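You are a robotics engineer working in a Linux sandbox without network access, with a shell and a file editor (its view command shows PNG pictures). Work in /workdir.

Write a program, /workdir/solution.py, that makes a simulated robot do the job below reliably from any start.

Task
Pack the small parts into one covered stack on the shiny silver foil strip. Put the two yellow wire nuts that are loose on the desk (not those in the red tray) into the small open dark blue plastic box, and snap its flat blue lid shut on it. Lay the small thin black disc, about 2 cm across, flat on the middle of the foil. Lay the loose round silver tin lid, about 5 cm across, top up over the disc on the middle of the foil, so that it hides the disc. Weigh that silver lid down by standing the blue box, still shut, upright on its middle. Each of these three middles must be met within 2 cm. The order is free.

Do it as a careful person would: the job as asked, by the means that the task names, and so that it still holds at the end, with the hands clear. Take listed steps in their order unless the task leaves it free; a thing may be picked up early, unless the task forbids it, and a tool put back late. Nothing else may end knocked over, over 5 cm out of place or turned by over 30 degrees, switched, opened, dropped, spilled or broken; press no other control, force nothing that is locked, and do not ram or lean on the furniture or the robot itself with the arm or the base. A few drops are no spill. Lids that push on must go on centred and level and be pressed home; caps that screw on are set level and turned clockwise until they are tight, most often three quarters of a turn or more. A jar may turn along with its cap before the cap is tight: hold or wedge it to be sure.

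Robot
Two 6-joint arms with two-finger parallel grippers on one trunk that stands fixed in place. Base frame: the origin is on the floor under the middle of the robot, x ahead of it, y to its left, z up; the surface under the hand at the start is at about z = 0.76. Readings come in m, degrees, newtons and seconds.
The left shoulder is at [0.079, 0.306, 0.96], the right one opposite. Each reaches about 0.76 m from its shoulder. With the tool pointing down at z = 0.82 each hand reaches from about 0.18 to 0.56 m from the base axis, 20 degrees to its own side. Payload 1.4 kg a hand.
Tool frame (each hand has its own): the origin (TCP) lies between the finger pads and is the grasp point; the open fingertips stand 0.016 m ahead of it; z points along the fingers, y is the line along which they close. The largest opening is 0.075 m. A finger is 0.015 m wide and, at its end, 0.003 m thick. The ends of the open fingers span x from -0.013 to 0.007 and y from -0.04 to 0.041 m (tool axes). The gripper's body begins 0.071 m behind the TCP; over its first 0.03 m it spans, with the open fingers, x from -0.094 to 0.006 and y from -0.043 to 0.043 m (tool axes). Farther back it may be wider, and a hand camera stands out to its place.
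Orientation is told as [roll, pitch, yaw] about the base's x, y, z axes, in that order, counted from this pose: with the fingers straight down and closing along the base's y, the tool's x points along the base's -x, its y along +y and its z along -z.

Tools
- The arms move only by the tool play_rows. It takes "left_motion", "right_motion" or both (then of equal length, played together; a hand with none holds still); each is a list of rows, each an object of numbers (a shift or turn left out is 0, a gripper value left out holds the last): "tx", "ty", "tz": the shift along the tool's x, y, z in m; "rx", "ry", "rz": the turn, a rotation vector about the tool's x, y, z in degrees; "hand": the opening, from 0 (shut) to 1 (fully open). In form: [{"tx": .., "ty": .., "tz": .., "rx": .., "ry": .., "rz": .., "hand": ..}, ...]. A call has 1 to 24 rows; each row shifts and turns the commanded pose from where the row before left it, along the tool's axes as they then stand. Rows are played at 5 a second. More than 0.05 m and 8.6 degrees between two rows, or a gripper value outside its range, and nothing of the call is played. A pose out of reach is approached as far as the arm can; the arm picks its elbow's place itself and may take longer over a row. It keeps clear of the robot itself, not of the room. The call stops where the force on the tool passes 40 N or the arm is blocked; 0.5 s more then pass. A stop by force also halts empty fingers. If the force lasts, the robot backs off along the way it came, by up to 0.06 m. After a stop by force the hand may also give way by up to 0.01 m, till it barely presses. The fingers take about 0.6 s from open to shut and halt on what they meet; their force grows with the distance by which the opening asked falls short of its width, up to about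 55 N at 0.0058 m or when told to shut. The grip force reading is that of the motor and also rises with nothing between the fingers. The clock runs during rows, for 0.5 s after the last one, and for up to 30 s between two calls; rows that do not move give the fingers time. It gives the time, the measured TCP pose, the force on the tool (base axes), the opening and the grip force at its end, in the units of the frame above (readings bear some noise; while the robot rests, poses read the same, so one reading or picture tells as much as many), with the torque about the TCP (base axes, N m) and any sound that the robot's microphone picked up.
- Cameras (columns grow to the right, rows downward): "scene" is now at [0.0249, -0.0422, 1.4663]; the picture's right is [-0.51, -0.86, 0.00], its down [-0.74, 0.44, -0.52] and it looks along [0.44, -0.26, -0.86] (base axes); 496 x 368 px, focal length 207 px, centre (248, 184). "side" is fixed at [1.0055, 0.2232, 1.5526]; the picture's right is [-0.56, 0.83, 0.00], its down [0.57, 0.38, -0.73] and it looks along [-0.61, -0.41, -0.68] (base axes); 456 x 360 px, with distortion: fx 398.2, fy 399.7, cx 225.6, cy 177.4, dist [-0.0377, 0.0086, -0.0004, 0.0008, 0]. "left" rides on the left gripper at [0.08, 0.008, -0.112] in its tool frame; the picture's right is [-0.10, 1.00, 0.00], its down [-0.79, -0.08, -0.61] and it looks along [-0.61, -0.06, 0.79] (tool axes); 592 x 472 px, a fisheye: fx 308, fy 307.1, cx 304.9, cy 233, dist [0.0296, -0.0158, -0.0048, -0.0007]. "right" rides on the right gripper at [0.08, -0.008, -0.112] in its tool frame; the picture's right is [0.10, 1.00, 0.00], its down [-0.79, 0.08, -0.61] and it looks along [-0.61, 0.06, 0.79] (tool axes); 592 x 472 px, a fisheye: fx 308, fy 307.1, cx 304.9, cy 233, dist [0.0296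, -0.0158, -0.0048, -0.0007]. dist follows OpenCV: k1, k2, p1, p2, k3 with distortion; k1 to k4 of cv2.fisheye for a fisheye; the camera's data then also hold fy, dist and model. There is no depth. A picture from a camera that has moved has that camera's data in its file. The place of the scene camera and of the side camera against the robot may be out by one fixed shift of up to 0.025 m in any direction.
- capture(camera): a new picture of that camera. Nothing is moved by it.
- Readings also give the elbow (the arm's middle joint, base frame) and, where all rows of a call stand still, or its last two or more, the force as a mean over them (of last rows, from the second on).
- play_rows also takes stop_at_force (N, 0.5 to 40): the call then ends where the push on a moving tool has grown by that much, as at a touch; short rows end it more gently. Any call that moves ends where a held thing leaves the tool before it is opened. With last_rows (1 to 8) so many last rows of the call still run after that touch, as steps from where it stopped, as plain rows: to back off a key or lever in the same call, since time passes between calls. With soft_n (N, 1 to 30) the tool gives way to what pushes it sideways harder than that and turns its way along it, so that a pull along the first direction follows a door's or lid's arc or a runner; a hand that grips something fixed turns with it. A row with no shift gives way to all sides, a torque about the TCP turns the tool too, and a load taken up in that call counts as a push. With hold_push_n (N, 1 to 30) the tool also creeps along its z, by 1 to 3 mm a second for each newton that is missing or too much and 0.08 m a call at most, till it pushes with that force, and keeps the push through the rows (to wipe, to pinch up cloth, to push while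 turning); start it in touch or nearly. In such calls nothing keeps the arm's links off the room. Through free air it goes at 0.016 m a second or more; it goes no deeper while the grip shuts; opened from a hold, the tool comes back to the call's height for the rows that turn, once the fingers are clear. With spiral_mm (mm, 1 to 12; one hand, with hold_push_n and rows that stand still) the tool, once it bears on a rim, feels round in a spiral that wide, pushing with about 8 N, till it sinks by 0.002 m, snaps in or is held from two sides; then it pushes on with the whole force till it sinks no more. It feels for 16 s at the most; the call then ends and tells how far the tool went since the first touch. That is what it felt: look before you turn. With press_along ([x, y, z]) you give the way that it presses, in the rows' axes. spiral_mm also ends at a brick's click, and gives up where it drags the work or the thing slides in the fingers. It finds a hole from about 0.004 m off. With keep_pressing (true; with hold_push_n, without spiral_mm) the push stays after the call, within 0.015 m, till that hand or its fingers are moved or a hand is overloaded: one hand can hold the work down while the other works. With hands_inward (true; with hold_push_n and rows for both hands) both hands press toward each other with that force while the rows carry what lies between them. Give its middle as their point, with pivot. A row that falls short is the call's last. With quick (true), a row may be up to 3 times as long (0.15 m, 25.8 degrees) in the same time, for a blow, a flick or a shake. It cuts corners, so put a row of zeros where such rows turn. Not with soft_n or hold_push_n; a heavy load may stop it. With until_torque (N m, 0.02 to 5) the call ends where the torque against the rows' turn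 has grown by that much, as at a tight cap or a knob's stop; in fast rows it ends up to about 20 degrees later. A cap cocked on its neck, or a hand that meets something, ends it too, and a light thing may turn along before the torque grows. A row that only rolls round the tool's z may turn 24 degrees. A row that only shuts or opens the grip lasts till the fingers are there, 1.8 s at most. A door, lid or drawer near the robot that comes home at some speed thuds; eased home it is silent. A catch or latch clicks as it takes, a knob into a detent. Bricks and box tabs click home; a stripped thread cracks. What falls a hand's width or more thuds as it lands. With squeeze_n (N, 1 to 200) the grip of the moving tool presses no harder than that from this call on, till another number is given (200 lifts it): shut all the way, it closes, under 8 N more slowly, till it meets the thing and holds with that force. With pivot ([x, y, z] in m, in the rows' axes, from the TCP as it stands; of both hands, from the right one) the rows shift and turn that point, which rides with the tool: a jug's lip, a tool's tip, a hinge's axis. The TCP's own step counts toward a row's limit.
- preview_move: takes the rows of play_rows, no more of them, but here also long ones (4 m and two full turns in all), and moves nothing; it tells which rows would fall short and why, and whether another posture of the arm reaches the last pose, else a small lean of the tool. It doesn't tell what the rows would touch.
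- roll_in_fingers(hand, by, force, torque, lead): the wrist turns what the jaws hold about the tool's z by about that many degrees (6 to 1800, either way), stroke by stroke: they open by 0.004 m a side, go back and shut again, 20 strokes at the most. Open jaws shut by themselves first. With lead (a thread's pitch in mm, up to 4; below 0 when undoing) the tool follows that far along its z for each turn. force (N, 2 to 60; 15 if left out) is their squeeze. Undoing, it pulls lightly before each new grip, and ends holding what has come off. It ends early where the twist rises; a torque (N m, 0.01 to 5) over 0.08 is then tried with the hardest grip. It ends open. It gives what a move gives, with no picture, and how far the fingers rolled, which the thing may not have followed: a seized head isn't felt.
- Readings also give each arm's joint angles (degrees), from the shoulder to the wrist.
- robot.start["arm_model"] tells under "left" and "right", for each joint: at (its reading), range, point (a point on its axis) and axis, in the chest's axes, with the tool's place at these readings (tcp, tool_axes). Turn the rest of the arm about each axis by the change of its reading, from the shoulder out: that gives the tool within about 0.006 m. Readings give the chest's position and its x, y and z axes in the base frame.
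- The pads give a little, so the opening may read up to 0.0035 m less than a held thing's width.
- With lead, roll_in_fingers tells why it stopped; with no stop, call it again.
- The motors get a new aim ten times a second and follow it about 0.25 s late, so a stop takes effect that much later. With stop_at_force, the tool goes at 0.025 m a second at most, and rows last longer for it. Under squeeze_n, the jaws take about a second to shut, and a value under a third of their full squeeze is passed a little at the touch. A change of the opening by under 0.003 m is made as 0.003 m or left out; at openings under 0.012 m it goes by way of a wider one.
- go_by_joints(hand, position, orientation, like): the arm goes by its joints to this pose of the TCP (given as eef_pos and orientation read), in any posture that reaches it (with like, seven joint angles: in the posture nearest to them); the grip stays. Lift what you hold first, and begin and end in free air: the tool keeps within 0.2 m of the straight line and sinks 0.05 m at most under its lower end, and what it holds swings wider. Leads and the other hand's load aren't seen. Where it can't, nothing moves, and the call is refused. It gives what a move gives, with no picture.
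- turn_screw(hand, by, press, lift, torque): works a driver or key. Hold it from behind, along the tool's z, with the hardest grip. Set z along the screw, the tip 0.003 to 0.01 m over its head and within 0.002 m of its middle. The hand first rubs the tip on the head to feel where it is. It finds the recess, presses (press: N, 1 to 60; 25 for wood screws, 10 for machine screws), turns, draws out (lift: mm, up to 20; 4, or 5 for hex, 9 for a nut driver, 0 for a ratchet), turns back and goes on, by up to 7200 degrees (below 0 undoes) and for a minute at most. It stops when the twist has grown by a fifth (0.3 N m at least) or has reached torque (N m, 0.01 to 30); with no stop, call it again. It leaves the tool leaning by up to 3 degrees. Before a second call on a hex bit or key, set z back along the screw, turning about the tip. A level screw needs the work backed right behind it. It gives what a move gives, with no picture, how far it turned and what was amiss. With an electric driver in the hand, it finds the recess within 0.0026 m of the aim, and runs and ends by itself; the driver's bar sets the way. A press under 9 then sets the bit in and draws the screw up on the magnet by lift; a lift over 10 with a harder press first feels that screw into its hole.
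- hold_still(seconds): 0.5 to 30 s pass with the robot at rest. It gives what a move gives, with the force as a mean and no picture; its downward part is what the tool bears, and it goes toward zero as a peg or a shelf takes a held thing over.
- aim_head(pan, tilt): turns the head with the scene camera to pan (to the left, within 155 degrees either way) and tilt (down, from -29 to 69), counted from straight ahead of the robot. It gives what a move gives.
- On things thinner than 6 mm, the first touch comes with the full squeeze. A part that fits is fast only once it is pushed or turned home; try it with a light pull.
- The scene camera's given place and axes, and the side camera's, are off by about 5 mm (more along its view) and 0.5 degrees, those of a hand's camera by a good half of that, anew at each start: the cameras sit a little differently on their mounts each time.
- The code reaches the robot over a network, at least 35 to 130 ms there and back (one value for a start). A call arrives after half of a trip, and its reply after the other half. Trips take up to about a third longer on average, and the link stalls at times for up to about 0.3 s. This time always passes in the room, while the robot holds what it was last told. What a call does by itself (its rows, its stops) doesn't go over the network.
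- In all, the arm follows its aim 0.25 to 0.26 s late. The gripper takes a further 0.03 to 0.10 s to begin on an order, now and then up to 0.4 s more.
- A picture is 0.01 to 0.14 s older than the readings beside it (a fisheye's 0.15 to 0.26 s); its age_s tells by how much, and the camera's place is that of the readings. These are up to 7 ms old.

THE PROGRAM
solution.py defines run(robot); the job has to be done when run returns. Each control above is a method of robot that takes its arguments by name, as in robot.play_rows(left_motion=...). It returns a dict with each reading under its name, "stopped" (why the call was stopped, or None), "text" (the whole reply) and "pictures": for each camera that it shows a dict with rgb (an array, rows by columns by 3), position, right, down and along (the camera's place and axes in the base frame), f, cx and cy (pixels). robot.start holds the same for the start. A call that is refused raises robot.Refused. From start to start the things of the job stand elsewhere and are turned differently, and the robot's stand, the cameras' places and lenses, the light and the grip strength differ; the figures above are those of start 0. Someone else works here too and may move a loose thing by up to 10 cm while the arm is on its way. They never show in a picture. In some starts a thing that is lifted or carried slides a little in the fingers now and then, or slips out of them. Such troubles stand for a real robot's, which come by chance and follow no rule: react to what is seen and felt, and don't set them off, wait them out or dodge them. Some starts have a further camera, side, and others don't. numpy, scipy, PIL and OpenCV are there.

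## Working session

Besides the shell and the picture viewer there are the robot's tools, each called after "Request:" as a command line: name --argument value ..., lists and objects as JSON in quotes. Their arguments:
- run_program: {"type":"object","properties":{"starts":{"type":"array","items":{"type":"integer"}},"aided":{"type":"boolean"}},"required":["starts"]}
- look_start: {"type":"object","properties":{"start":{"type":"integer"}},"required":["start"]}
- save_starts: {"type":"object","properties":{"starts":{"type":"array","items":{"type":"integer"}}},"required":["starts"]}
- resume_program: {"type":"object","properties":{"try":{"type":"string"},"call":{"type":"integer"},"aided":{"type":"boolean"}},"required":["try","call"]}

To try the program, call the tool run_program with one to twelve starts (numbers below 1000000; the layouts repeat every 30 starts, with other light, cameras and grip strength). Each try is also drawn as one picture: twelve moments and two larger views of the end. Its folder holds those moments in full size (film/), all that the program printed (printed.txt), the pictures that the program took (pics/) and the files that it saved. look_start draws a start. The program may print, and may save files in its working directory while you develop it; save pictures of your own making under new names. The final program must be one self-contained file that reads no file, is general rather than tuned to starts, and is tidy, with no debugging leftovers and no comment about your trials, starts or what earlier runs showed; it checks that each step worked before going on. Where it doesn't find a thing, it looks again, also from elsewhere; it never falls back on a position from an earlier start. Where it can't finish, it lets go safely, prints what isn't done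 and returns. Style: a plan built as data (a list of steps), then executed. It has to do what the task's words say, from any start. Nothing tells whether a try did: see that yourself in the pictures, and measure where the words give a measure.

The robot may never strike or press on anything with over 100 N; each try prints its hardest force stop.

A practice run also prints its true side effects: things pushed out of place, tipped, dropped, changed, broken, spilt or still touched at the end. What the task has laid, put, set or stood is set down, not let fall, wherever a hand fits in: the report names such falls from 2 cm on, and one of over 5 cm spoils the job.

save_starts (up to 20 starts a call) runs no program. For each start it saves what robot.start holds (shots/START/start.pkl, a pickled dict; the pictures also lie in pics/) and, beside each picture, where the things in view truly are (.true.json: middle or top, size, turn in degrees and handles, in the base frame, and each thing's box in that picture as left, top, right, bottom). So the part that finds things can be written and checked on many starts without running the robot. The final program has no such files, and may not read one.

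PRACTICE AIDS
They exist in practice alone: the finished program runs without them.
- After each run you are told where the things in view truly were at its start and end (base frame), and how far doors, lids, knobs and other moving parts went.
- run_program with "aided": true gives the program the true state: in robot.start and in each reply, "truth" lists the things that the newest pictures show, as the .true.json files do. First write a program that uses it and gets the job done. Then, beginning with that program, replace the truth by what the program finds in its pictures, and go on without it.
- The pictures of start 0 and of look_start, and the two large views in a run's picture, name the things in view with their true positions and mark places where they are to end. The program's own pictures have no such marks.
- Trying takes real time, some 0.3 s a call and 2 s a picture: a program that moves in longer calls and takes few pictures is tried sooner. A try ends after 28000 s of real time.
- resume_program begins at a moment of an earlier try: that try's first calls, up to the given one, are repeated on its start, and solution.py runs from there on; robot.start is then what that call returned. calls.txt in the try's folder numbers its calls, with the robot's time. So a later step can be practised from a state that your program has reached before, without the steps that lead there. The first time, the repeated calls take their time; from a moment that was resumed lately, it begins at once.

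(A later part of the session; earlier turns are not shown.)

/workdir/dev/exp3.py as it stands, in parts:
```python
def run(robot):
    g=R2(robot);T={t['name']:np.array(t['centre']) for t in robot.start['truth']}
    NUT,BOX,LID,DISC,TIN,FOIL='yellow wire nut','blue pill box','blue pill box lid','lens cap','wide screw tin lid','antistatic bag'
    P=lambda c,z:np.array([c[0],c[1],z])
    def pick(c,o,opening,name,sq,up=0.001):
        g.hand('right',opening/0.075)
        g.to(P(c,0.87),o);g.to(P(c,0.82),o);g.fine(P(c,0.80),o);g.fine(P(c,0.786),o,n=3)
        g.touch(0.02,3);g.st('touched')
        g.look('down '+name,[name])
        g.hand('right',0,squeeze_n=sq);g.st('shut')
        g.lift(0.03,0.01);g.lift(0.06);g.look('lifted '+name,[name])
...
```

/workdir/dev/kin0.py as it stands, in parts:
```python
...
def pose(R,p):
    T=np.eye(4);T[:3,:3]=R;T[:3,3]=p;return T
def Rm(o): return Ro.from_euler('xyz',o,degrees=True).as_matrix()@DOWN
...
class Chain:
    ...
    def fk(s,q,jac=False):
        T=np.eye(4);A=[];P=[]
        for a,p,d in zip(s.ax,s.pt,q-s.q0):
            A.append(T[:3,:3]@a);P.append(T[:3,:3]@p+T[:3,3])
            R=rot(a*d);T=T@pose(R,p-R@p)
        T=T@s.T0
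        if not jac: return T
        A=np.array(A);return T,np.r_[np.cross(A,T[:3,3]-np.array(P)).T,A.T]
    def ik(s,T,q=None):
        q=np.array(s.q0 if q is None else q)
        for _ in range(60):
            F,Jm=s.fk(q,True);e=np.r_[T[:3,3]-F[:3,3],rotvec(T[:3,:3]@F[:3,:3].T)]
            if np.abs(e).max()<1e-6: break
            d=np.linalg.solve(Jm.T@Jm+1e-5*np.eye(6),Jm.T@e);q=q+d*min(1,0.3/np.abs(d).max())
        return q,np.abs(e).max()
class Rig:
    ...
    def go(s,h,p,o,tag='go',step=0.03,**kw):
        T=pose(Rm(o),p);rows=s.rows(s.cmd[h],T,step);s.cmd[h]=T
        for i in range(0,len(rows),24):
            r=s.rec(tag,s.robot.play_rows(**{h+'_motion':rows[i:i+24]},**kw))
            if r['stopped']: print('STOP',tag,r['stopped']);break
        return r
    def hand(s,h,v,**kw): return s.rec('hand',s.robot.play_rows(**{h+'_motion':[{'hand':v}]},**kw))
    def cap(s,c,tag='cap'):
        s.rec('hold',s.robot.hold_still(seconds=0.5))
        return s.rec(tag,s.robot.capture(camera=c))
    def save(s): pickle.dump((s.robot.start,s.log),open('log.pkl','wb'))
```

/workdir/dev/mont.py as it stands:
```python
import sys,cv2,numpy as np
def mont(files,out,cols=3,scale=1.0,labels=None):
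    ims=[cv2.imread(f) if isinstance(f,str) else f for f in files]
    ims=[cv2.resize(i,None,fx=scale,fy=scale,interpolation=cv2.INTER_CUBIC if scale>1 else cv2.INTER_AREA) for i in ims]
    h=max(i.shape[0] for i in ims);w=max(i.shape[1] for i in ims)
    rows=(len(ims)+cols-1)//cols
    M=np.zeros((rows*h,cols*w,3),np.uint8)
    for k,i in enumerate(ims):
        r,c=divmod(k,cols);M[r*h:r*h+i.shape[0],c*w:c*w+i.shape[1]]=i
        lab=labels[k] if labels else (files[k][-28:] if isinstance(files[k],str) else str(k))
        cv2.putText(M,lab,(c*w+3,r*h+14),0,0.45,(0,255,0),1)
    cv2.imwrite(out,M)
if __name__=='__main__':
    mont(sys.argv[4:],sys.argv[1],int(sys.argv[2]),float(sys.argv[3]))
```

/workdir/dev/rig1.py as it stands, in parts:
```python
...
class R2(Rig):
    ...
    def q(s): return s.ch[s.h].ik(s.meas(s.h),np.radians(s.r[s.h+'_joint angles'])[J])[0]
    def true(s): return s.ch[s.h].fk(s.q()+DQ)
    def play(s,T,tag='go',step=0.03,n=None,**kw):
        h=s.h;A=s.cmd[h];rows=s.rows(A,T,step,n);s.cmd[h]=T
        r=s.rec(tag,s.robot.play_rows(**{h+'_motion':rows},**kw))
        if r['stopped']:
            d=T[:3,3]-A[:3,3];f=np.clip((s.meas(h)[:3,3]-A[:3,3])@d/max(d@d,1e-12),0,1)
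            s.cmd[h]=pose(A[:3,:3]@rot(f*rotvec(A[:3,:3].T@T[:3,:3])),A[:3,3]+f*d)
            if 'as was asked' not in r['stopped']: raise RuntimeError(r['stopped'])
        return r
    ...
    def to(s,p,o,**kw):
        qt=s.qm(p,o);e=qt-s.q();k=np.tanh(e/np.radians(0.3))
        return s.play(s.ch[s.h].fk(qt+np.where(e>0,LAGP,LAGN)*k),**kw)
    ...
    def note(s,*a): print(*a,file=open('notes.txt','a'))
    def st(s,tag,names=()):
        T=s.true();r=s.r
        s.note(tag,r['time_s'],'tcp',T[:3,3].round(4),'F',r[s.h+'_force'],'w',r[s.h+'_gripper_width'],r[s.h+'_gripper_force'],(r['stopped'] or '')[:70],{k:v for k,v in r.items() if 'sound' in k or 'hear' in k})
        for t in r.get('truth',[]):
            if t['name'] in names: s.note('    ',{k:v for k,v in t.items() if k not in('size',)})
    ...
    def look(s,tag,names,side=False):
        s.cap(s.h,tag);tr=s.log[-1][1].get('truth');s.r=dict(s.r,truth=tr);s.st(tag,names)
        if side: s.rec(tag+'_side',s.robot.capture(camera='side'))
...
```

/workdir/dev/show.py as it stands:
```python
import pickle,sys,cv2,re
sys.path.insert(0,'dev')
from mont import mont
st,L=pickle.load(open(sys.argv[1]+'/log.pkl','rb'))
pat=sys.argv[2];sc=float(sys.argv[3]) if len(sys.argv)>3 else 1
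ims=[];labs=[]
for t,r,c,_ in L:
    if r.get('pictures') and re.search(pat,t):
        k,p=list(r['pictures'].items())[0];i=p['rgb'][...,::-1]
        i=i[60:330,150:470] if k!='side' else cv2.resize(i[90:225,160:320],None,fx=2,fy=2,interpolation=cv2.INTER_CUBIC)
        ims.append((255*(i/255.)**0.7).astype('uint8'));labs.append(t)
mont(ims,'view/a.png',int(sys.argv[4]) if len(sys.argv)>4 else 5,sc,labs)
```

```bash
cd /workdir; cut -c1-200 runs/007_start2/notes.txt | sed "s/'name': //;s/'centre': //;s/'foot_top_z': //;s/yellow wire //;s/stopped in row//;s/(right hand): the force on the tool//" | grep -v "0.378, 0.223" | head -70 | grep -v "^\[" ; python3 dev/show.py runs/007_start2 'nut|lid [^l]|down|disc o' 1
```

```text
fine [(0.4, 0.1, 1.1), (0.1, -1.5, -0.6), (-0.5, -1.1, -0.9), (1.2, 1.2, -0.7), (-0.9, -1.0, -1.4), (-1.4, -1.0, -1.2), (3.3, 0.3, 1.2), (0.5, 1.2, 0.3)]
fine [(0.5, -0.7, 0.2), (-0.4, -0.7, -0.3), (0.1, -0.1, -0.9)]
shut 18.3 tcp [0.3071 0.0891 0.7815] F [1.0, -0.2, 0.4] w 0.0084 30.6  {}
fine [(0.2, 0.2, -0.0)]
nut in 25.1 tcp [ 0.3186 -0.0321  0.8259] F [-2.7, -1.2, -0.6] w 0.0084 30.2  {}
     {'blue pill box', [0.328, -0.029, 0.781], 'yaw': -90.0, 'tilt': 0, [0.76, 0.802]}
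     {'nut', [0.321, -0.031, 0.814], 'yaw': -121.0, 'tilt': 0, [0.805, 0.823]}
released 26.2 tcp [ 0.3189 -0.0317  0.826 ] F [-0.9, 0.1, -0.3] w 0.0165 0.1  {}
nut out 28.6 tcp [ 0.3184 -0.0316  0.8693] F [0.3, 1.5, -1.7] w 0.0165 0.0  {}
     {'blue pill box', [0.328, -0.029, 0.781], 'yaw': -90.0, 'tilt': 0, [0.76, 0.802]}
     {'nut', [0.326, -0.023, 0.769], 'yaw': 68.0, 'tilt': 96, [0.761, 0.777]}
fine [(-0.0, -0.2, 0.9)]
fine [(-1.0, -1.2, 0.5), (-0.4, -0.5, 0.3), (2.0, 0.3, -0.5)]
touched 38.3 tcp [ 0.3199 -0.1798  0.7805] F [-0.5, -0.7, 0.2] w 0.0746 0.1  4  changed by as muc {}
down blue pill box lid 39.4 tcp [ 0.3199 -0.1796  0.7805] F [1.1, 0.3, -1.3] w 0.0746 0.0  {}
     {'blue pill box lid', [0.32, -0.18, 0.763], 'yaw': -90.0, 'tilt': 0, [0.76, 0.766]}
shut 42.7 tcp [ 0.3189 -0.1796  0.7813] F [-3.2, -2.0, 0.4] w 0.0352 0.1  1 (right hand): the held thing left the tool; the comma {}
lifted blue pill box lid 46.8 tcp [ 0.3179 -0.1802  0.8671] F [-0.2, 0.1, -1.2] w 0.0 6.4  {}
     {'blue pill box lid', [0.319, -0.175, 0.763], 'yaw': -89.0, 'tilt': 0, [0.76, 0.766]}
fine [(2.0, -0.6, 1.4), (0.8, -1.2, -1.1), (-0.8, -2.7, -0.8), (-0.1, -1.2, -1.1), (1.1, 0.2, 1.4), (0.9, 0.3, -0.2), (-0.0, -1.0, -0.3), (-0.5, -1.1, -0.2)]
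lid over 57.2 tcp [ 0.3281 -0.0296  0.8402] F [-2.9, -3.0, 0.3] w 0.0 6.1  {}
     {'blue pill box', [0.328, -0.029, 0.781], 'yaw': -90.0, 'tilt': 0, [0.76, 0.802]}
     {'blue pill box lid', [0.319, -0.175, 0.763], 'yaw': -89.0, 'tilt': 0, [0.76, 0.766]}
fine [(1.4, -0.0, 1.4), (-0.7, -2.1, -1.4), (0.9, -1.0, -1.4), (0.4, -0.8, -0.7), (-0.5, -1.1, -1.3), (1.0, -0.1, 1.2), (0.9, 0.4, 0.4), (-0.9, -0.9, 0.2)]
lid near 65.8 tcp [ 0.3287 -0.0288  0.8257] F [-1.3, -1.0, 0.2] w 0.0 6.6  {}
     {'blue pill box', [0.328, -0.029, 0.781], 'yaw': -90.0, 'tilt': 0, [0.76, 0.802]}
     {'blue pill box lid', [0.319, -0.175, 0.763], 'yaw': -89.0, 'tilt': 0, [0.76, 0.766]}
lid touch 68.4 tcp [ 0.3289 -0.0289  0.8228] F [0.0, -1.5, -0.4] w 0.0 6.5  {}
     {'blue pill box', [0.328, -0.029, 0.781], 'yaw': -90.0, 'tilt': 0, [0.76, 0.802]}
     {'blue pill box lid', [0.319, -0.175, 0.763], 'yaw': -89.0, 'tilt': 0, [0.76, 0.766]}
press 70.3 tcp [ 0.332  -0.0263  0.8167] F [0.7, -0.3, 4.2] w 0.0 6.5  {}
lid pressed 71.4 tcp [ 0.332  -0.0263  0.8168] F [0.2, 0.1, 4.5] w 0.0 6.5  {}
     {'blue pill box', [0.328, -0.029, 0.781], 'yaw': -90.0, 'tilt': 0, [0.76, 0.802]}
     {'blue pill box lid', [0.319, -0.175, 0.763], 'yaw': -89.0, 'tilt': 0, [0.76, 0.766]}
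press 73.1 tcp [ 0.3325 -0.0263  0.8153] F [-2.0, -2.2, 12.3] w 0.0 6.6  {}
lid pressed 74.2 tcp [ 0.3325 -0.0261  0.8153] F [-1.5, -2.4, 11.9] w 0.0 6.1  {}
     {'blue pill box', [0.328, -0.029, 0.781], 'yaw': -90.0, 'tilt': 0, [0.76, 0.802]}
     {'blue pill box lid', [0.319, -0.175, 0.763], 'yaw': -89.0, 'tilt': 0, [0.76, 0.766]}
press 76.0 tcp [ 0.3325 -0.0251  0.8137] F [-4.3, -4.2, 19.6] w 0.0 6.5  {}
lid pressed 77.0 tcp [ 0.3326 -0.0249  0.8136] F [-2.8, -3.9, 20.4] w 0.0 6.4  {}
     {'blue pill box', [0.328, -0.028, 0.781], 'yaw': -90.0, 'tilt': 1, [0.76, 0.802]}
     {'blue pill box lid', [0.319, -0.175, 0.763], 'yaw': -89.0, 'tilt': 0, [0.76, 0.766]}
opened 78.4 tcp [ 0.3332 -0.0238  0.7755] F [-2.0, -2.1, 3.5] w 0.0748 0.0  {}
sync 80.6 tcp [ 0.3283 -0.0278  0.7901] F [-0.7, 0.2, 0.3] w 0.075 0.1  {}
lid left 83.0 tcp [ 0.3262 -0.0296  0.8347] F [1.2, 0.3, -1.0] w 0.075 0.0  {}
     {'blue pill box', [0.309, -0.041, 0.775], 'yaw': -109.0, 'tilt': 90, [0.76, 0.79]}
     {'blue pill box lid', [0.319, -0.175, 0.763], 'yaw': -89.0, 'tilt': 0, [0.76, 0.766]}
fine [(-0.7, 0.3, 1.3), (0.5, -0.3, -0.5), (-0.6, -1.1, -3.8), (0.3, 0.2, 0.8)]
fine [(-1.3, -0.6, -3.3), (-0.7, -1.2, -2.4), (-0.5, -1.0, -1.6)]
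touched 96.1 tcp [0.2509 0.1383 0.785 ] F [-6.0, -13.1, -0.4] w 0.0451 0.0  2  changed by as muc {}
down lens cap 97.2 tcp [0.2527 0.139  0.7868] F [0.6, 1.8, 0.8] w 0.0451 0.0  {}
     {'lens cap', [0.253, 0.14, 0.763], 'yaw': -18.0, 'tilt': 0, [0.76, 0.766]}
shut 100.6 tcp [0.2533 0.1389 0.7868] F [1.0, 2.8, 1.0] w 0.0 0.1  {}
lifted lens cap 104.5 tcp [0.2581 0.1482 0.867 ] F [-0.6, -0.7, -0.1] w 0.0 0.0  {}
     {'lens cap', [0.253, 0.14, 0.763], 'yaw': -18.0, 'tilt': 0, [0.76, 0.766]}
fine [(-1.7, -2.0, -8.5), (-1.7, -1.2, -8.1), (0.2, -0.3, -6.8), (0.2, -0.2, -6.4), (-0.2, 0.8, -6.0), (0.4, 0.6, -6.1), (0.8, 0.3, -6.0), (0.8, 0.4, -5.9)]
disc over 116.2 tcp [ 0.2348 -0.1396  0.8041] F [1.1, 0.8, -2.2] w 0.0 0.1  {}
     {'lens cap', [0.253, 0.14, 0.763], 'yaw': -18.0, 'tilt': 0, [0.76, 0.766]}
     {'antistatic bag', [0.234, -0.14, 0.767], 'corners': [[0.254, -0.212, 0.771], [0.25, -0.067, 0.774], [0.213, -0.066, 0.761], [0.217, -0.214, 0.76]], 'top_z': 0.784, 'own_corners
touched 119.3 tcp [ 0.2382 -0.1373  0.7803] F [2.6, 1.4, -0.6] w 0.0 0.1  12  changed by as mu {}
disc on 120.4 tcp [ 0.2378 -0.1374  0.7802] F [0.8, 0.5, -1.2] w 0.0 0.1  {}
     {'lens cap', [0.253, 0.14, 0.763], 'yaw': -18.0, 'tilt': 0, [0.76, 0.766]}
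     {'antistatic bag', [0.235, -0.14, 0.765], 'corners': [[0.253, -0.214, 0.765], [0.253, -0.067, 0.765], [0.214, -0.066, 0.767], [0.214, -0.214, 0.767]], 'top_z': 0.771, 'own_corne
disc free 122.8 tcp [ 0.2378 -0.1377  0.7802] F [1.0, 1.7, -1.5] w 0.0299 0.1  {}
     {'lens cap', [0.253, 0.14, 0.763], 'yaw': -18.0, 'tilt': 0, [0.76, 0.766]}
     {'antistatic bag', [0.235, -0.149, 0.764], 'corners': [[0.255, -0.076, 0.763], [0.216, -0.074, 0.765], [0.211, -0.221, 0.768], [0.25, -0.223, 0.765]], 'top_z': 0.772, 'own_corne
disc left 127.2 tcp [ 0.2356 -0.1392  0.8578] F [0.2, 0.1, -2.6] w 0.0299 0.1  {}
```

View /workdir/view/a.png

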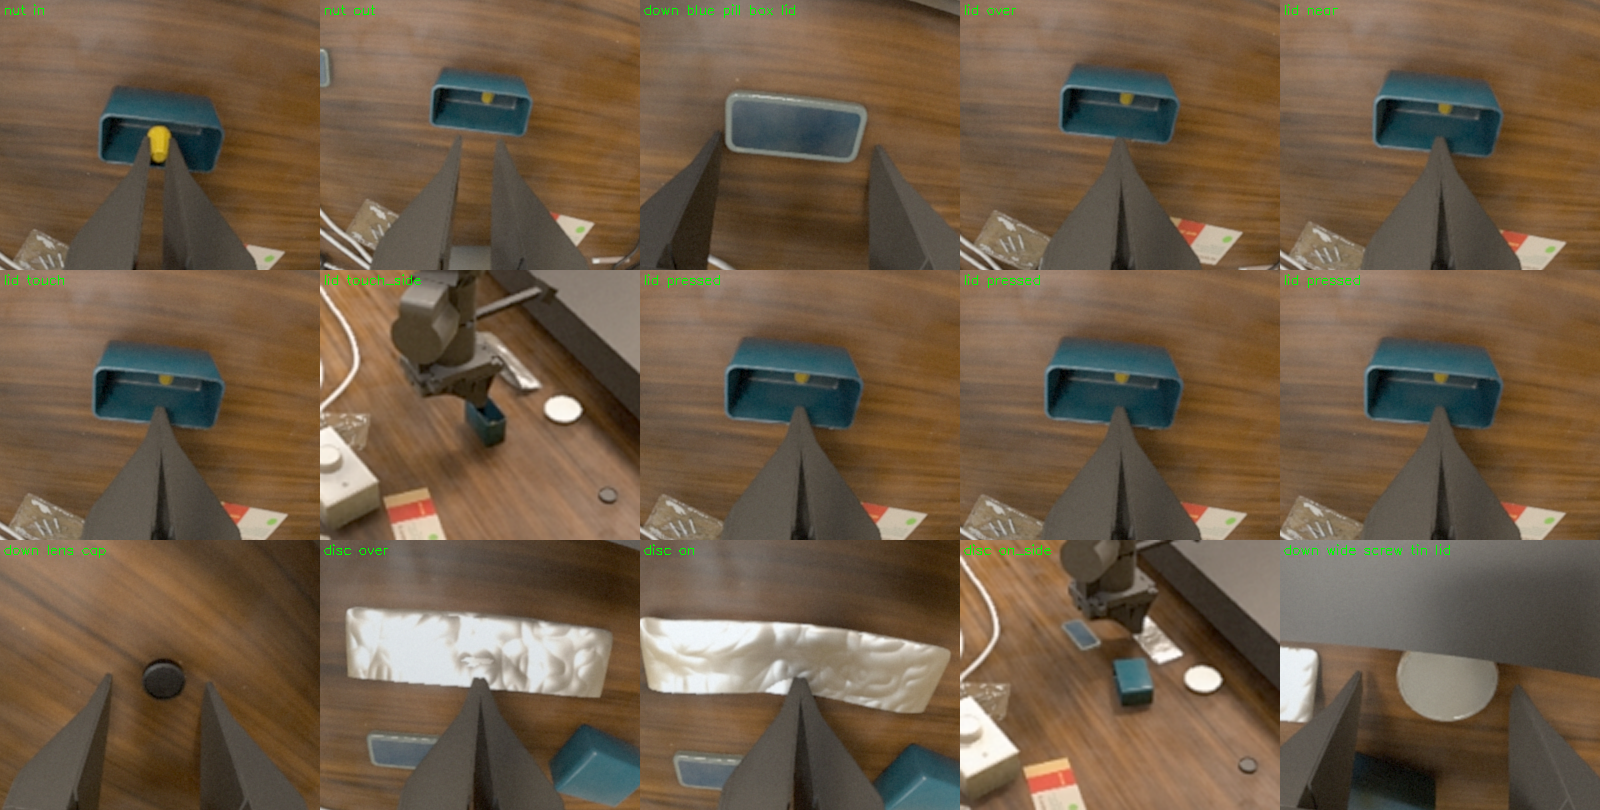

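```bash
cd /workdir; cat > dev/stiff.py <<'E'
import pickle,sys,numpy as np
sys.path.insert(0,'dev')
from kin0 import *
np.set_printoptions(suppress=True,linewidth=200,precision=2)
A=[];B=[]
for run,n in [('005',106),('006',45),('007',56)]:
    st,L=pickle.load(open(f'runs/{run}_start2/log.pkl','rb'));ch=Chain(st,'right')
    for t,r,c,last in L[:n]:
        if 'time_s' not in r or r['stopped']: continue
        if t=='touch': break
        qr=np.radians(r['right_joint angles'])[J];q=ch.ik(pose(Rm(r['right_orientation']),r['right_eef_pos']),qr)[0];qc=ch.ik(c['right'],qr)[0]
        _,Jm=ch.fk(q,True);tau=-Jm.T@np.r_[r.get('right_mean force',r['right_force']),r['right_moment']]
        A.append(qc-q);B.append(tau)
A=np.array(A);B=np.array(B);print(len(A))
for j in range(6):
    p=np.polyfit(A[:,j],B[:,j],1);print(j,p,(B[:,j]-np.polyval(p,A[:,j])).std().round(3),np.degrees([A[:,j].min(),A[:,j].max()]))
E
python3 dev/stiff.py; grep -A30 "disc left" runs/007_start2/notes.txt | grep antistatic | head -2 | cut -c1-330
```

```text
158
0 [23.08  0.01] 0.199 [-0.36  0.52]
1 [65.89  0.21] 1.055 [-1.2   7.56]
2 [98.63 -0.05] 0.969 [-1.06  3.74]
3 [3.73 0.06] 1.01 [-7.8   0.84]
4 [ 7.46 -0.01] 0.11 [-0.69  1.92]
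5 [ 9.91 -0.  ] 0.119 [-0.56  0.57]
     {'name': 'antistatic bag', 'centre': [0.23, -0.15, 0.767], 'corners': [[0.251, -0.079, 0.774], [0.214, -0.075, 0.761], [0.207, -0.223, 0.76], [0.244, -0.224, 0.771]], 'top_z': 0.784, 'own_corners': [[0.214, -0.075, 0.761], [0.207, -0.223, 0.76], [0.244, -0.224, 0.771], [0.251, -0.079, 0.774]], 'lies_open': 1.0}
     {'name': 'antistatic bag', 'centre': [0.23, -0.15, 0.767], 'corners': [[0.251, -0.079, 0.774], [0.214, -0.075, 0.761], [0.207, -0.223, 0.76], [0.244, -0.224, 0.771]], 'top_z': 0.784, 'own_corners': [[0.214, -0.075, 0.761], [0.207, -0.223, 0.76], [0.244, -0.224, 0.771], [0.251, -0.079, 0.774]], 'lies_open': 1.0}
```

```bash
cd /workdir; cat > dev/stiff.py <<'E'
import pickle,sys,numpy as np
sys.path.insert(0,'dev')
from kin0 import *
np.set_printoptions(suppress=True,linewidth=200,precision=2)
for run,a,n in [('005',0,106),('006',0,34)]:
  A=[];B=[]
  st,L=pickle.load(open(f'runs/{run}_start2/log.pkl','rb'));ch=Chain(st,'right')
  for t,r,c,last in L[a:n]:
        if 'time_s' not in r or r['stopped']: continue
        qr=np.radians(r['right_joint angles'])[J];q=ch.ik(pose(Rm(r['right_orientation']),r['right_eef_pos']),qr)[0];qc=ch.ik(c['right'],qr)[0]
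        _,Jm=ch.fk(q,True);tau=-Jm.T@np.r_[r.get('right_mean force',r['right_force']),r['right_moment']]
        A.append(qc-q);B.append(tau)
        if run=='006' and len(A)>10: print(t,np.degrees(qc-q),tau,r['right_force'],r['right_moment'])
  A=np.array(A);B=np.array(B);print(len(A))
  for j in range(6):
    p=np.polyfit(A[:,j],B[:,j],1);print(j,p,(B[:,j]-np.polyval(p,A[:,j])).std().round(3),np.degrees([A[:,j].min(),A[:,j].max()]))
E
python3 dev/stiff.py
```

```text
71
0 [22.53 -0.02] 0.189 [-0.36  0.38]
1 [-27.65  -0.14] 0.368 [-1.1   1.05]
2 [154.05  -0.06] 0.785 [-0.99  0.68]
3 [-127.74   -0.14] 0.693 [-0.74  0.84]
4 [ 2.09 -0.02] 0.121 [-0.69  0.33]
5 [ 9.14 -0.  ] 0.111 [-0.56  0.57]
lift [ 0.3  -0.89 -0.68  0.45  0.16  0.27] [ 0.46 -0.88 -0.75 -0.31 -0.18  0.08] [0.0, -1.9, -1.7] [0.06, 0.02, 0.0]
hold [ 0.3  -0.97 -0.49  0.34  0.16  0.27] [ 0.18 -0.87 -0.44  0.07 -0.13  0.06] [-0.3, 0.3, -2.3] [0.05, -0.02, 0.04]
go [-0.03 -0.87  0.37 -0.34 -0.05 -0.2 ] [ 0.42  1.09  2.93  2.09 -0.06 -0.31] [6.8, 5.9, 0.7] [-0.06, 0.04, -0.09]
go [ 0.12  0.52  0.45 -0.37 -0.02  0.19] [ 0.08  0.29 -0.   -0.21 -0.06  0.05] [-0.2, -0.6, 1.1] [-0.06, 0.01, 0.02]
hold [ 0.12  0.55  0.4  -0.35 -0.02  0.19] [ 0.01  0.44  0.1  -0.2  -0.    0.06] [-0.1, -1.4, 0.8] [-0.04, 0.02, 0.04]
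go [ 0.16  0.51  0.89 -0.88  0.07  0.18] [ 0.24  1.72  1.36  0.29 -0.06 -0.03] [1.4, 0.6, 4.0] [-0.03, -0.07, -0.01]
fine [ 0.14  0.55  1.15 -1.22  0.12  0.25] [ 0.07  1.57  1.27  0.27 -0.02 -0.  ] [1.2, 0.9, 3.7] [-0.07, -0.05, 0.03]
fine [ 0.11  0.73  1.22 -1.29 -0.21  0.28] [ 0.25  2.4   2.33  0.74  0.01 -0.11] [3.0, 2.3, 5.2] [-0.08, 0.01, -0.02]
fine [ 0.11  1.2   0.77 -0.82 -0.22  0.29] [ 0.18  2.53  2.46  0.78  0.02 -0.06] [3.1, 2.5, 5.5] [-0.1, 0.01, 0.03]
fine [ 0.25  1.05  0.41 -0.57 -0.12  0.25] [ 0.16  1.53  1.62  0.57 -0.03 -0.09] [2.3, 1.9, 3.2] [-0.11, 0.0, -0.02]
fine [ 0.2   1.02  0.84 -1.01  0.16  0.21] [ 0.26  2.15  2.17  0.75 -0.02 -0.08] [3.0, 2.2, 4.5] [-0.07, 0.0, 0.0]
fine [ 0.18 -0.17  0.82 -1.11  0.16  0.03] [ 0.38  1.57  2.82  1.68 -0.05 -0.17] [5.7, 4.6, 1.6] [-0.03, 0.05, 0.0]
fine [ 0.15  0.58  0.81 -1.13  0.16  0.26] [0.18 1.83 1.18 0.08 0.02 0.07] [0.8, -0.1, 4.6] [0.04, -0.03, 0.07]
fine [ 0.16  0.89  0.64 -1.02  0.24  0.37] [-0.08  1.56  0.84 -0.13  0.06  0.05] [-0.1, 0.0, 4.3] [-0.06, -0.02, 0.05]
go [ 0.11  1.69  1.07 -1.9   0.1   0.17] [0.02 2.75 2.25 0.44 0.05 0.02] [2.1, 1.8, 6.6] [-0.13, 0.0, 0.09]
fine [ 0.24  2.6   1.41 -2.88  0.33  0.3 ] [-0.    3.74  2.21 -0.15  0.13 -0.01] [0.4, 0.4, 10.1] [-0.15, -0.03, 0.01]
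fine [ 0.25  3.42  1.86 -3.94  0.47  0.45] [-0.06  4.98  2.7  -0.43  0.26 -0.04] [-0.2, 0.1, 13.8] [-0.17, 0.01, -0.02]
fine [ 0.22  4.2   2.15 -4.71  0.56  0.48] [ 0.33  5.71  2.58 -0.92  0.11  0.12] [-0.8, -2.2, 16.4] [-0.14, -0.03, 0.04]
fine [ 0.25  4.97  2.41 -5.39  0.74  0.45] [ 0.21  7.48  4.7  -0.05  0.27 -0.02] [2.0, 1.2, 19.8] [-0.24, 0.05, 0.04]
fine [ 0.19  5.82  2.52 -5.93  0.84  0.4 ] [ 0.3   8.61  5.08 -0.33  0.29 -0.04] [1.4, 0.4, 23.2] [-0.25, 0.01, -0.01]
fine [ 0.23  6.43  2.89 -6.67  1.08 -0.13] [ 0.43  8.77  4.64 -0.84  0.25 -0.03] [0.3, -1.1, 24.4] [-0.28, 0.02, -0.05]
31
0 [5.67 0.14] 0.167 [-0.03  0.31]
1 [73.69  0.48] 0.934 [-0.97  6.43]
2 [96.3   0.14] 0.897 [-1.03  2.89]
3 [5.63 0.26] 0.856 [-6.67  0.75]
4 [17.99 -0.05] 0.081 [-0.22  1.08]
5 [18.6  -0.07] 0.116 [-0.2   0.48]
```

```bash
cd /workdir; cat >> dev/rig1.py <<'E'
    def push(s,F,n=4,base=None,tag='push'):
        ch=s.ch[s.h];q=s.q() if base is None else base;_,Jm=ch.fk(q,True)
        tau=Jm.T@np.array([0,0,-F,0,0,0.]);qc=q+tau/np.array([80,80,80,10,10,10.])
        r=s.play(ch.fk(qc),tag,n=n);s.st(f'push {F}');return r
    def truth(s,name):
        return [t for t in s.r['truth'] if t['name']==name][0]
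E
cat > dev/exp4.py <<'E'
def run(robot):
    g=R2(robot);T={t['name']:np.array(t['centre']) for t in robot.start['truth']}
    NUT,BOX,LID,DISC,TIN,FOIL='yellow wire nut','blue pill box','blue pill box lid','lens cap','wide screw tin lid','antistatic bag'
    P=lambda c,z:np.array([c[0],c[1],z])
    def pick(c,o,opening,name,sq,z=0.773):
        c=c-(Rm(o)@[-0.003,0,0])
        g.hand('right',opening/0.075)
        g.to(P(c,0.87),o);g.to(P(c,0.82),o);g.to(P(c,0.80),o);g.to(P(c,0.786),o);g.to(P(c,z),o,step=0.005);g.st('down')
        g.hand('right',0,squeeze_n=sq);g.st('shut')
        g.to(P(c,z+0.03),o,step=0.01);g.to(P(c,0.87),o);g.look('lifted '+name,[name])
    def over(c,name,z,o):
        p=P(c,z);g.to(P(c,0.87),o);g.to(p+[0,0,0.012],o);g.cap('right','x');g.r=dict(g.r,truth=g.log[-1][1]['truth'])
        off=np.array(g.truth(name)['centre'])-g.true()[:3,3];g.note('off',off.round(4));p=P(c-off,z);g.to(p,o);return p
    try:
        g.go('left',[0.28,0.42,0.99],[0,0,0])
        o=[0,0,0];b=T[BOX]
        pick(T[LID],o,0.075,LID,20)
        for dx in [0.004,0.003,0.002,0.001,0]:
            p=over(b+[dx,0,0],LID,0.826,o)
            g.to(p-[0,0,0.005],o,step=0.003);g.to(p-[0,0,0.013],o,step=0.003);g.look(f'lid touch {dx}',[LID,BOX])
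            for F in (8,16,25): g.push(F)
            g.look('lid pressed',[LID,BOX]);z=g.truth(LID)['centre'][2]-g.truth(BOX)['centre'][2];g.push(1)
            g.to(p+[0,0,0.005],o,step=0.005);g.look('lid up',[LID,BOX])
            b=np.array(g.truth(BOX)['centre'])
            if b[2]>0.784: break
        g.to(p-[0,0,0.013],o,step=0.003);g.hand('right',1);g.to(p+[0,0,0.05],o);g.look('lid left',[LID,BOX])
        f=T[FOIL]
        pick(T[DISC],[0,0,30],0.045,DISC,15)
        o=[0,0,90];g.to(P(f,0.87),[0,0,45]);g.to(P(f,0.87),o);g.to(P(f,0.81),o);g.look('disc over',[DISC,FOIL])
        for z in (0.79,0.775): g.to(P(f,z),o,step=0.005);g.look('disc on',[DISC,FOIL])
        g.hand('right',0.36);g.look('disc free',[DISC,FOIL]);g.to(P(f,0.80),o,step=0.003);g.to(P(f,0.85),o);g.look('disc left',[DISC,FOIL],1)
        g.to(P(f,0.87),o);pick(T[TIN],o,0.075,TIN,20)
        g.to(P(f,0.87),o);g.to(P(f,0.82),o);g.look('tin over',[DISC,FOIL,TIN])
        for z in (0.79,0.777): g.to(P(f,z),o,step=0.005);g.look('tin on',[DISC,FOIL,TIN])
        g.hand('right',0.8);g.look('tin free',[DISC,FOIL,TIN]);g.to(P(f,0.80),o,step=0.003);g.to(P(f,0.85),o);g.look('tin left',[DISC,FOIL,TIN],1)
    finally:
        g.save()
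E
sed -i "s/'hear' in k})/'hear' in k},[l for l in r['text'].split('\\\\n') if 'click' in l or 'sound' in l or 'thud' in l])/" dev/rig1.py
cat dev/kin0.py dev/rig1.py dev/exp4.py > solution.py
cat > dev/notes.sh <<'E'
sed "s/'name': //;s/'centre': //;s/'foot_top_z': //;s/yellow wire //;s/stopped in row//;s/(right hand): the force on the tool//;s/'own_corners.*//;s/{} \[\]//;s/blue pill //;s/wide screw //;s/'//g" $1/notes.txt | cut -c1-190
E
```

```text
(no output)
```

Request:
run_program --starts '[2]' --aided true

```text
start 2: the program ran to its end; ended at 141 s after 131 calls; force stops 0; side effects: none; picture: runs/008_start2/film.png
truly, at the start (base frame, m): yellow wire nut middle [0.378, 0.223, 0.769], turned 170.0 degrees; blue pill box middle [0.328, -0.029, 0.781], turned -90.0 degrees; yellow wire nut middle [0.308, 0.09, 0.769], turned -122.0 degrees; lens cap middle [0.253, 0.14, 0.763], turned -18.0 degrees; antistatic bag middle [0.234, -0.14, 0.767], its own corners [[0.213, -0.066, 0.761], [0.217, -0.214, 0.76], [0.254, -0.212, 0.771], [0.25, -0.067, 0.774]], 100% lying open; wide screw tin lid middle [0.22, -0.01, 0.765], turned -90.0 degrees; blue pill box lid middle [0.32, -0.18, 0.763], turned -90.0 degrees; black patch cable middle [0.433, 0.291, 0.763]; loyalty card middle [0.474, 0.064, 0.76], turned -101.0 degrees; desk display middle [0.516, 0.245, 0.81], turned -34.0 degrees; plastic vial middle [0.513, 0.158, 0.764], turned -86.0 degrees; screw bag middle [0.495, -0.111, 0.765], its own corners [[0.448, -0.125, 0.765], [0.509, -0.158, 0.764], [0.54, -0.099, 0.765], [0.481, -0.067, 0.766]], 100% lying open; white dimmer knob middle [0.542, -0.024, 0.814], turned to -0.0 degrees (shut 0.0, open 300.0); white dimmer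 middle [0.542, -0.024, 0.793], turned -82.0 degrees; narrow screw tin lid middle [0.25, 0.45, 0.793], turned -90.0 degrees; white metal box middle [0.543, -0.032, 0.78], turned -82.0 degrees
truly, at the end (base frame, m): yellow wire nut middle [0.378, 0.223, 0.769], turned 170.0 degrees; blue pill box middle [0.329, -0.035, 0.781], turned -92.0 degrees; yellow wire nut middle [0.308, 0.09, 0.769], turned -122.0 degrees; lens cap middle [0.239, -0.142, 0.764], turned 44.0 degrees; antistatic bag middle [0.23, -0.141, 0.764], its own corners [[0.209, -0.067, 0.768], [0.21, -0.214, 0.768], [0.249, -0.214, 0.765], [0.248, -0.067, 0.765]], 100% lying open; wide screw tin lid middle [0.22, -0.01, 0.765], turned -90.0 degrees; blue pill box lid middle [0.329, -0.035, 0.805], turned -89.0 degrees; narrow screw tin lid middle [0.25, 0.45, 0.793], turned -90.0 degrees; narrow screw tin middle [0.25, 0.45, 0.777], turned -90.0 degrees; wide screw tin middle [0.353, 0.463, 0.779], turned -48.0 degrees; screw bag middle [0.495, -0.111, 0.765], its own corners [[0.448, -0.125, 0.765], [0.509, -0.158, 0.764], [0.54, -0.099, 0.765], [0.481, -0.067, 0.766]], 100% lying open; mounting screw middle [0.493, -0.103, 0.763], turned 6.0 degrees; patch cable plug middle [0.441, 0.525, 0.763], turned 165.0 degrees; mounting screw middle [0.497, -0.113, 0.763], turned 13.0 degrees; mounting screw middle [0.502, -0.122, 0.762], turned 18.0 degrees; black patch cable middle [0.433, 0.291, 0.763]
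truly, parts that move: white dimmer knob turns from 0 (shut) to 300 (open) degrees: -0 at the start, -0 to -0 on the way, -0 at the end; clamp strap slides from 2 (shut) to 0 (open) mm: 0.1 at the start, 0.1 to 0.1 on the way, 0.1 at the end
```

```bash
cd /workdir; sh dev/notes.sh runs/008_start2 | awk '/^push (8|16|1) /{next} {print}' | awk '/^ /{printf "%s",$0;next}{printf "\n%s",$0}' | sed 's/  */ /g' | cut -c1-250 | head -38;  python3 dev/show.py runs/008_start2 'lifted|touch 0$|touch 0.004|left|disc o|free' 1.1
```

```text
down 9.1 tcp [ 0.3168 -0.1806 0.7749] F [-0.8, 0.1, 4.8] w 0.075 0.1 
shut 10.7 tcp [ 0.3166 -0.1807 0.775 ] F [0.0, -0.1, 3.9] w 0.0651 16.5 
lifted box lid 14.4 tcp [ 0.3164 -0.1806 0.869 ] F [1.1, 0.6, -1.6] w 0.0651 16.3 {box lid, [0.318, -0.178, 0.856], yaw: -89.0, tilt: 0, [0.853, 0.859]}
off [-0.0011 0.0007 -0.0127]
lid touch 0.004 22.8 tcp [ 0.3332 -0.029 0.8168] F [1.8, 0.3, 4.5] w 0.0651 17.0 {box, [0.328, -0.029, 0.781], yaw: -90.0, tilt: 0, [0.76, 0.802]} {box lid, [0.331, -0.027, 0.805], yaw: -89.0, tilt: 0, [0.802, 0.808]}
push 25 27.1 tcp [ 0.3322 -0.0305 0.8129] F [2.0, 2.9, 23.9] w 0.0651 16.3 
lid pressed 28.2 tcp [ 0.332 -0.0304 0.8128] F [-0.4, 0.9, 23.3] w 0.0651 16.1 {box, [0.328, -0.029, 0.781], yaw: -90.0, tilt: 0, [0.76, 0.802]} {box lid, [0.331, -0.028, 0.804], yaw: -89.0, tilt: 0, [0.801, 0.807]}
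lid up 32.7 tcp [ 0.3323 -0.0304 0.8291] F [-0.3, -0.1, -2.1] w 0.0651 16.4 {box, [0.329, -0.03, 0.781], yaw: -91.0, tilt: 0, [0.76, 0.802]} {box lid, [0.331, -0.029, 0.816], yaw: -89.0, tilt: 1, [0.813, 0.819]}
off [-0.0023 0.0018 -0.012 ]
lid touch 0.003 40.4 tcp [ 0.3354 -0.0306 0.8168] F [0.4, 1.7, 4.3] w 0.0651 16.4 {box, [0.329, -0.03, 0.781], yaw: -91.0, tilt: 0, [0.76, 0.802]} {box lid, [0.334, -0.028, 0.805], yaw: -89.0, tilt: 0, [0.802, 0.808]}
push 25 44.8 tcp [ 0.3343 -0.0318 0.8132] F [0.1, 0.2, 23.3] w 0.0651 16.1 
lid pressed 45.9 tcp [ 0.3341 -0.0318 0.8132] F [0.4, 1.0, 23.4] w 0.0651 16.7 {box, [0.328, -0.031, 0.781], yaw: -92.0, tilt: 0, [0.76, 0.802]} {box lid, [0.333, -0.029, 0.805], yaw: -89.0, tilt: 0, [0.802, 0.807]}
lid up 50.3 tcp [ 0.3342 -0.0326 0.8297] F [1.6, -0.3, -2.1] w 0.0651 16.7 {box, [0.328, -0.031, 0.781], yaw: -92.0, tilt: 0, [0.76, 0.802]} {box lid, [0.332, -0.03, 0.817], yaw: -89.0, tilt: 1, [0.813, 0.82]}
off [-0.0011 0.0009 -0.0125]
lid touch 0.002 58.0 tcp [ 0.3321 -0.0311 0.8179] F [1.8, 3.1, 5.2] w 0.0651 16.3 {box, [0.33, -0.03, 0.781], yaw: -92.0, tilt: 0, [0.76, 0.802]} {box lid, [0.33, -0.03, 0.806], yaw: -89.0, tilt: 0, [0.803, 0.809]}
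push 25 62.4 tcp [ 0.3304 -0.0329 0.813 ] F [0.0, 0.5, 24.2] w 0.0651 17.0 
lid pressed 63.5 tcp [ 0.3303 -0.0329 0.813 ] F [1.0, 0.3, 23.9] w 0.0651 16.0 {box, [0.33, -0.03, 0.781], yaw: -92.0, tilt: 0, [0.76, 0.802]} {box lid, [0.33, -0.03, 0.805], yaw: -89.0, tilt: 0, [0.802, 0.808]}
lid up 67.9 tcp [ 0.3309 -0.0334 0.8287] F [-0.2, 0.6, -3.3] w 0.0651 16.2 {box, [0.329, -0.032, 0.792], yaw: -92.0, tilt: 1, [0.77, 0.813]} {box lid, [0.329, -0.031, 0.816], yaw: -89.0, tilt: 1, [0.812, 0.819]}
lid left 73.8 tcp [ 0.3317 -0.0325 0.8748] F [-0.7, -0.3, -2.0] w 0.075 0.1 {box, [0.329, -0.035, 0.781], yaw: -92.0, tilt: 0, [0.76, 0.802]} {box lid, [0.329, -0.035, 0.805], yaw: -89.0, tilt: 0, [0.802, 0.808]}
down 82.3 tcp [0.251 0.1391 0.7765] F [-0.3, -2.0, 2.4] w 0.0451 0.1 
shut 84.9 tcp [0.2511 0.1395 0.7763] F [-3.2, -6.8, 2.1] w 0.0209 15.5 
lifted lens cap 88.7 tcp [0.2518 0.1392 0.8699] F [-1.8, -5.1, 0.4] w 0.0209 15.4 {lens cap, [0.254, 0.139, 0.856], yaw: -17.0, tilt: 1, [0.853, 0.86]}
disc over 95.5 tcp [ 0.2325 -0.1408 0.8088] F [-1.3, 0.0, 1.4] w 0.0209 15.8 {lens cap, [0.241, -0.141, 0.796], yaw: 43.0, tilt: 0, [0.792, 0.799]} {antistatic bag, [0.234, -0.14, 0.767], corners: [[0.254, -0.212, 0.771], [0.25, -0.067, 0.774], [0.21
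disc on 98.2 tcp [ 0.2324 -0.1411 0.7886] F [-0.2, -0.4, 2.2] w 0.0209 15.7 {lens cap, [0.241, -0.141, 0.776], yaw: 43.0, tilt: 0, [0.772, 0.779]} {antistatic bag, [0.233, -0.14, 0.766], corners: [[0.251, -0.213, 0.766], [0.252, -0.067, 0.766], [0.21
disc on 100.6 tcp [ 0.2335 -0.1396 0.7771] F [-1.8, -0.1, 6.0] w 0.0209 15.6 {lens cap, [0.242, -0.14, 0.764], yaw: 43.0, tilt: 0, [0.761, 0.768]} {antistatic bag, [0.234, -0.138, 0.763], corners: [[0.252, -0.211, 0.767], [0.253, -0.066, 0.767], [0.2
disc free 102.8 tcp [ 0.2343 -0.1397 0.7771] F [-1.9, 0.0, 5.6] w 0.0268 0.0 {lens cap, [0.24, -0.14, 0.764], yaw: 43.0, tilt: 2, [0.76, 0.767]} {antistatic bag, [0.232, -0.138, 0.763], corners: [[0.25, -0.211, 0.767], [0.25, -0.066, 0.767], [0.211, 
disc left 108.1 tcp [ 0.2342 -0.1402 0.8503] F [-0.7, -1.4, -1.9] w 0.0268 0.0 {lens cap, [0.239, -0.142, 0.764], yaw: 44.0, tilt: 4, [0.76, 0.769]} {antistatic bag, [0.23, -0.141, 0.764], corners: [[0.249, -0.214, 0.765], [0.248, -0.067, 0.765], [0.
down 115.4 tcp [ 0.2195 -0.0126 0.8385] F [0.6, 0.0, 2.1] w 0.075 0.0 
shut 120.6 tcp [ 0.2183 -0.015 0.8343] F [0.2, -1.8, 0.6] w 0.0 0.2 
lifted tin lid 124.2 tcp [ 0.221 -0.0107 0.9363] F [0.2, -0.2, -0.8] w 0.0 0.0 {tin lid, [0.22, -0.01, 0.765], yaw: -90.0, tilt: 0, [0.76, 0.77]}
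tin over 128.0 tcp [ 0.2334 -0.14 0.8851] F [-0.9, -0.3, 2.2] w 0.0 0.0 {lens cap, [0.239, -0.142, 0.764], yaw: 44.0, tilt: 4, [0.76, 0.769]} {antistatic bag, [0.23, -0.141, 0.764], corners: [[0.249, -0.214, 0.765], [0.248, -0.067, 0.765], [0.209, -0
tin on 131.1 tcp [ 0.2329 -0.1404 0.8546] F [0.1, 0.1, 1.3] w 0.0 0.1 {lens cap, [0.239, -0.142, 0.764], yaw: 44.0, tilt: 4, [0.76, 0.769]} {antistatic bag, [0.23, -0.141, 0.764], corners: [[0.249, -0.214, 0.765], [0.248, -0.067, 0.765], [0.209, -0.0
tin on 133.5 tcp [ 0.2331 -0.1401 0.8428] F [-0.6, -0.4, 1.1] w 0.0 0.0 {lens cap, [0.239, -0.142, 0.764], yaw: 44.0, tilt: 4, [0.76, 0.769]} {antistatic bag, [0.23, -0.141, 0.764], corners: [[0.249, -0.214, 0.765], [0.248, -0.067, 0.765], [0.209, -0
tin free 135.9 tcp [ 0.2319 -0.1412 0.8406] F [1.6, 0.7, 0.2] w 0.0603 0.0 {lens cap, [0.239, -0.142, 0.764], yaw: 44.0, tilt: 4, [0.76, 0.769]} {antistatic bag, [0.23, -0.141, 0.764], corners: [[0.249, -0.214, 0.765], [0.248, -0.067, 0.765], [0.209,
tin left 140.4 tcp [ 0.2311 -0.1428 0.9084] F [0.2, -0.5, -2.0] w 0.0603 0.0 {lens cap, [0.239, -0.142, 0.764], yaw: 44.0, tilt: 4, [0.76, 0.769]} {antistatic bag, [0.23, -0.141, 0.764], corners: [[0.249, -0.214, 0.765], [0.248, -0.067, 0.765], [0.20
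```

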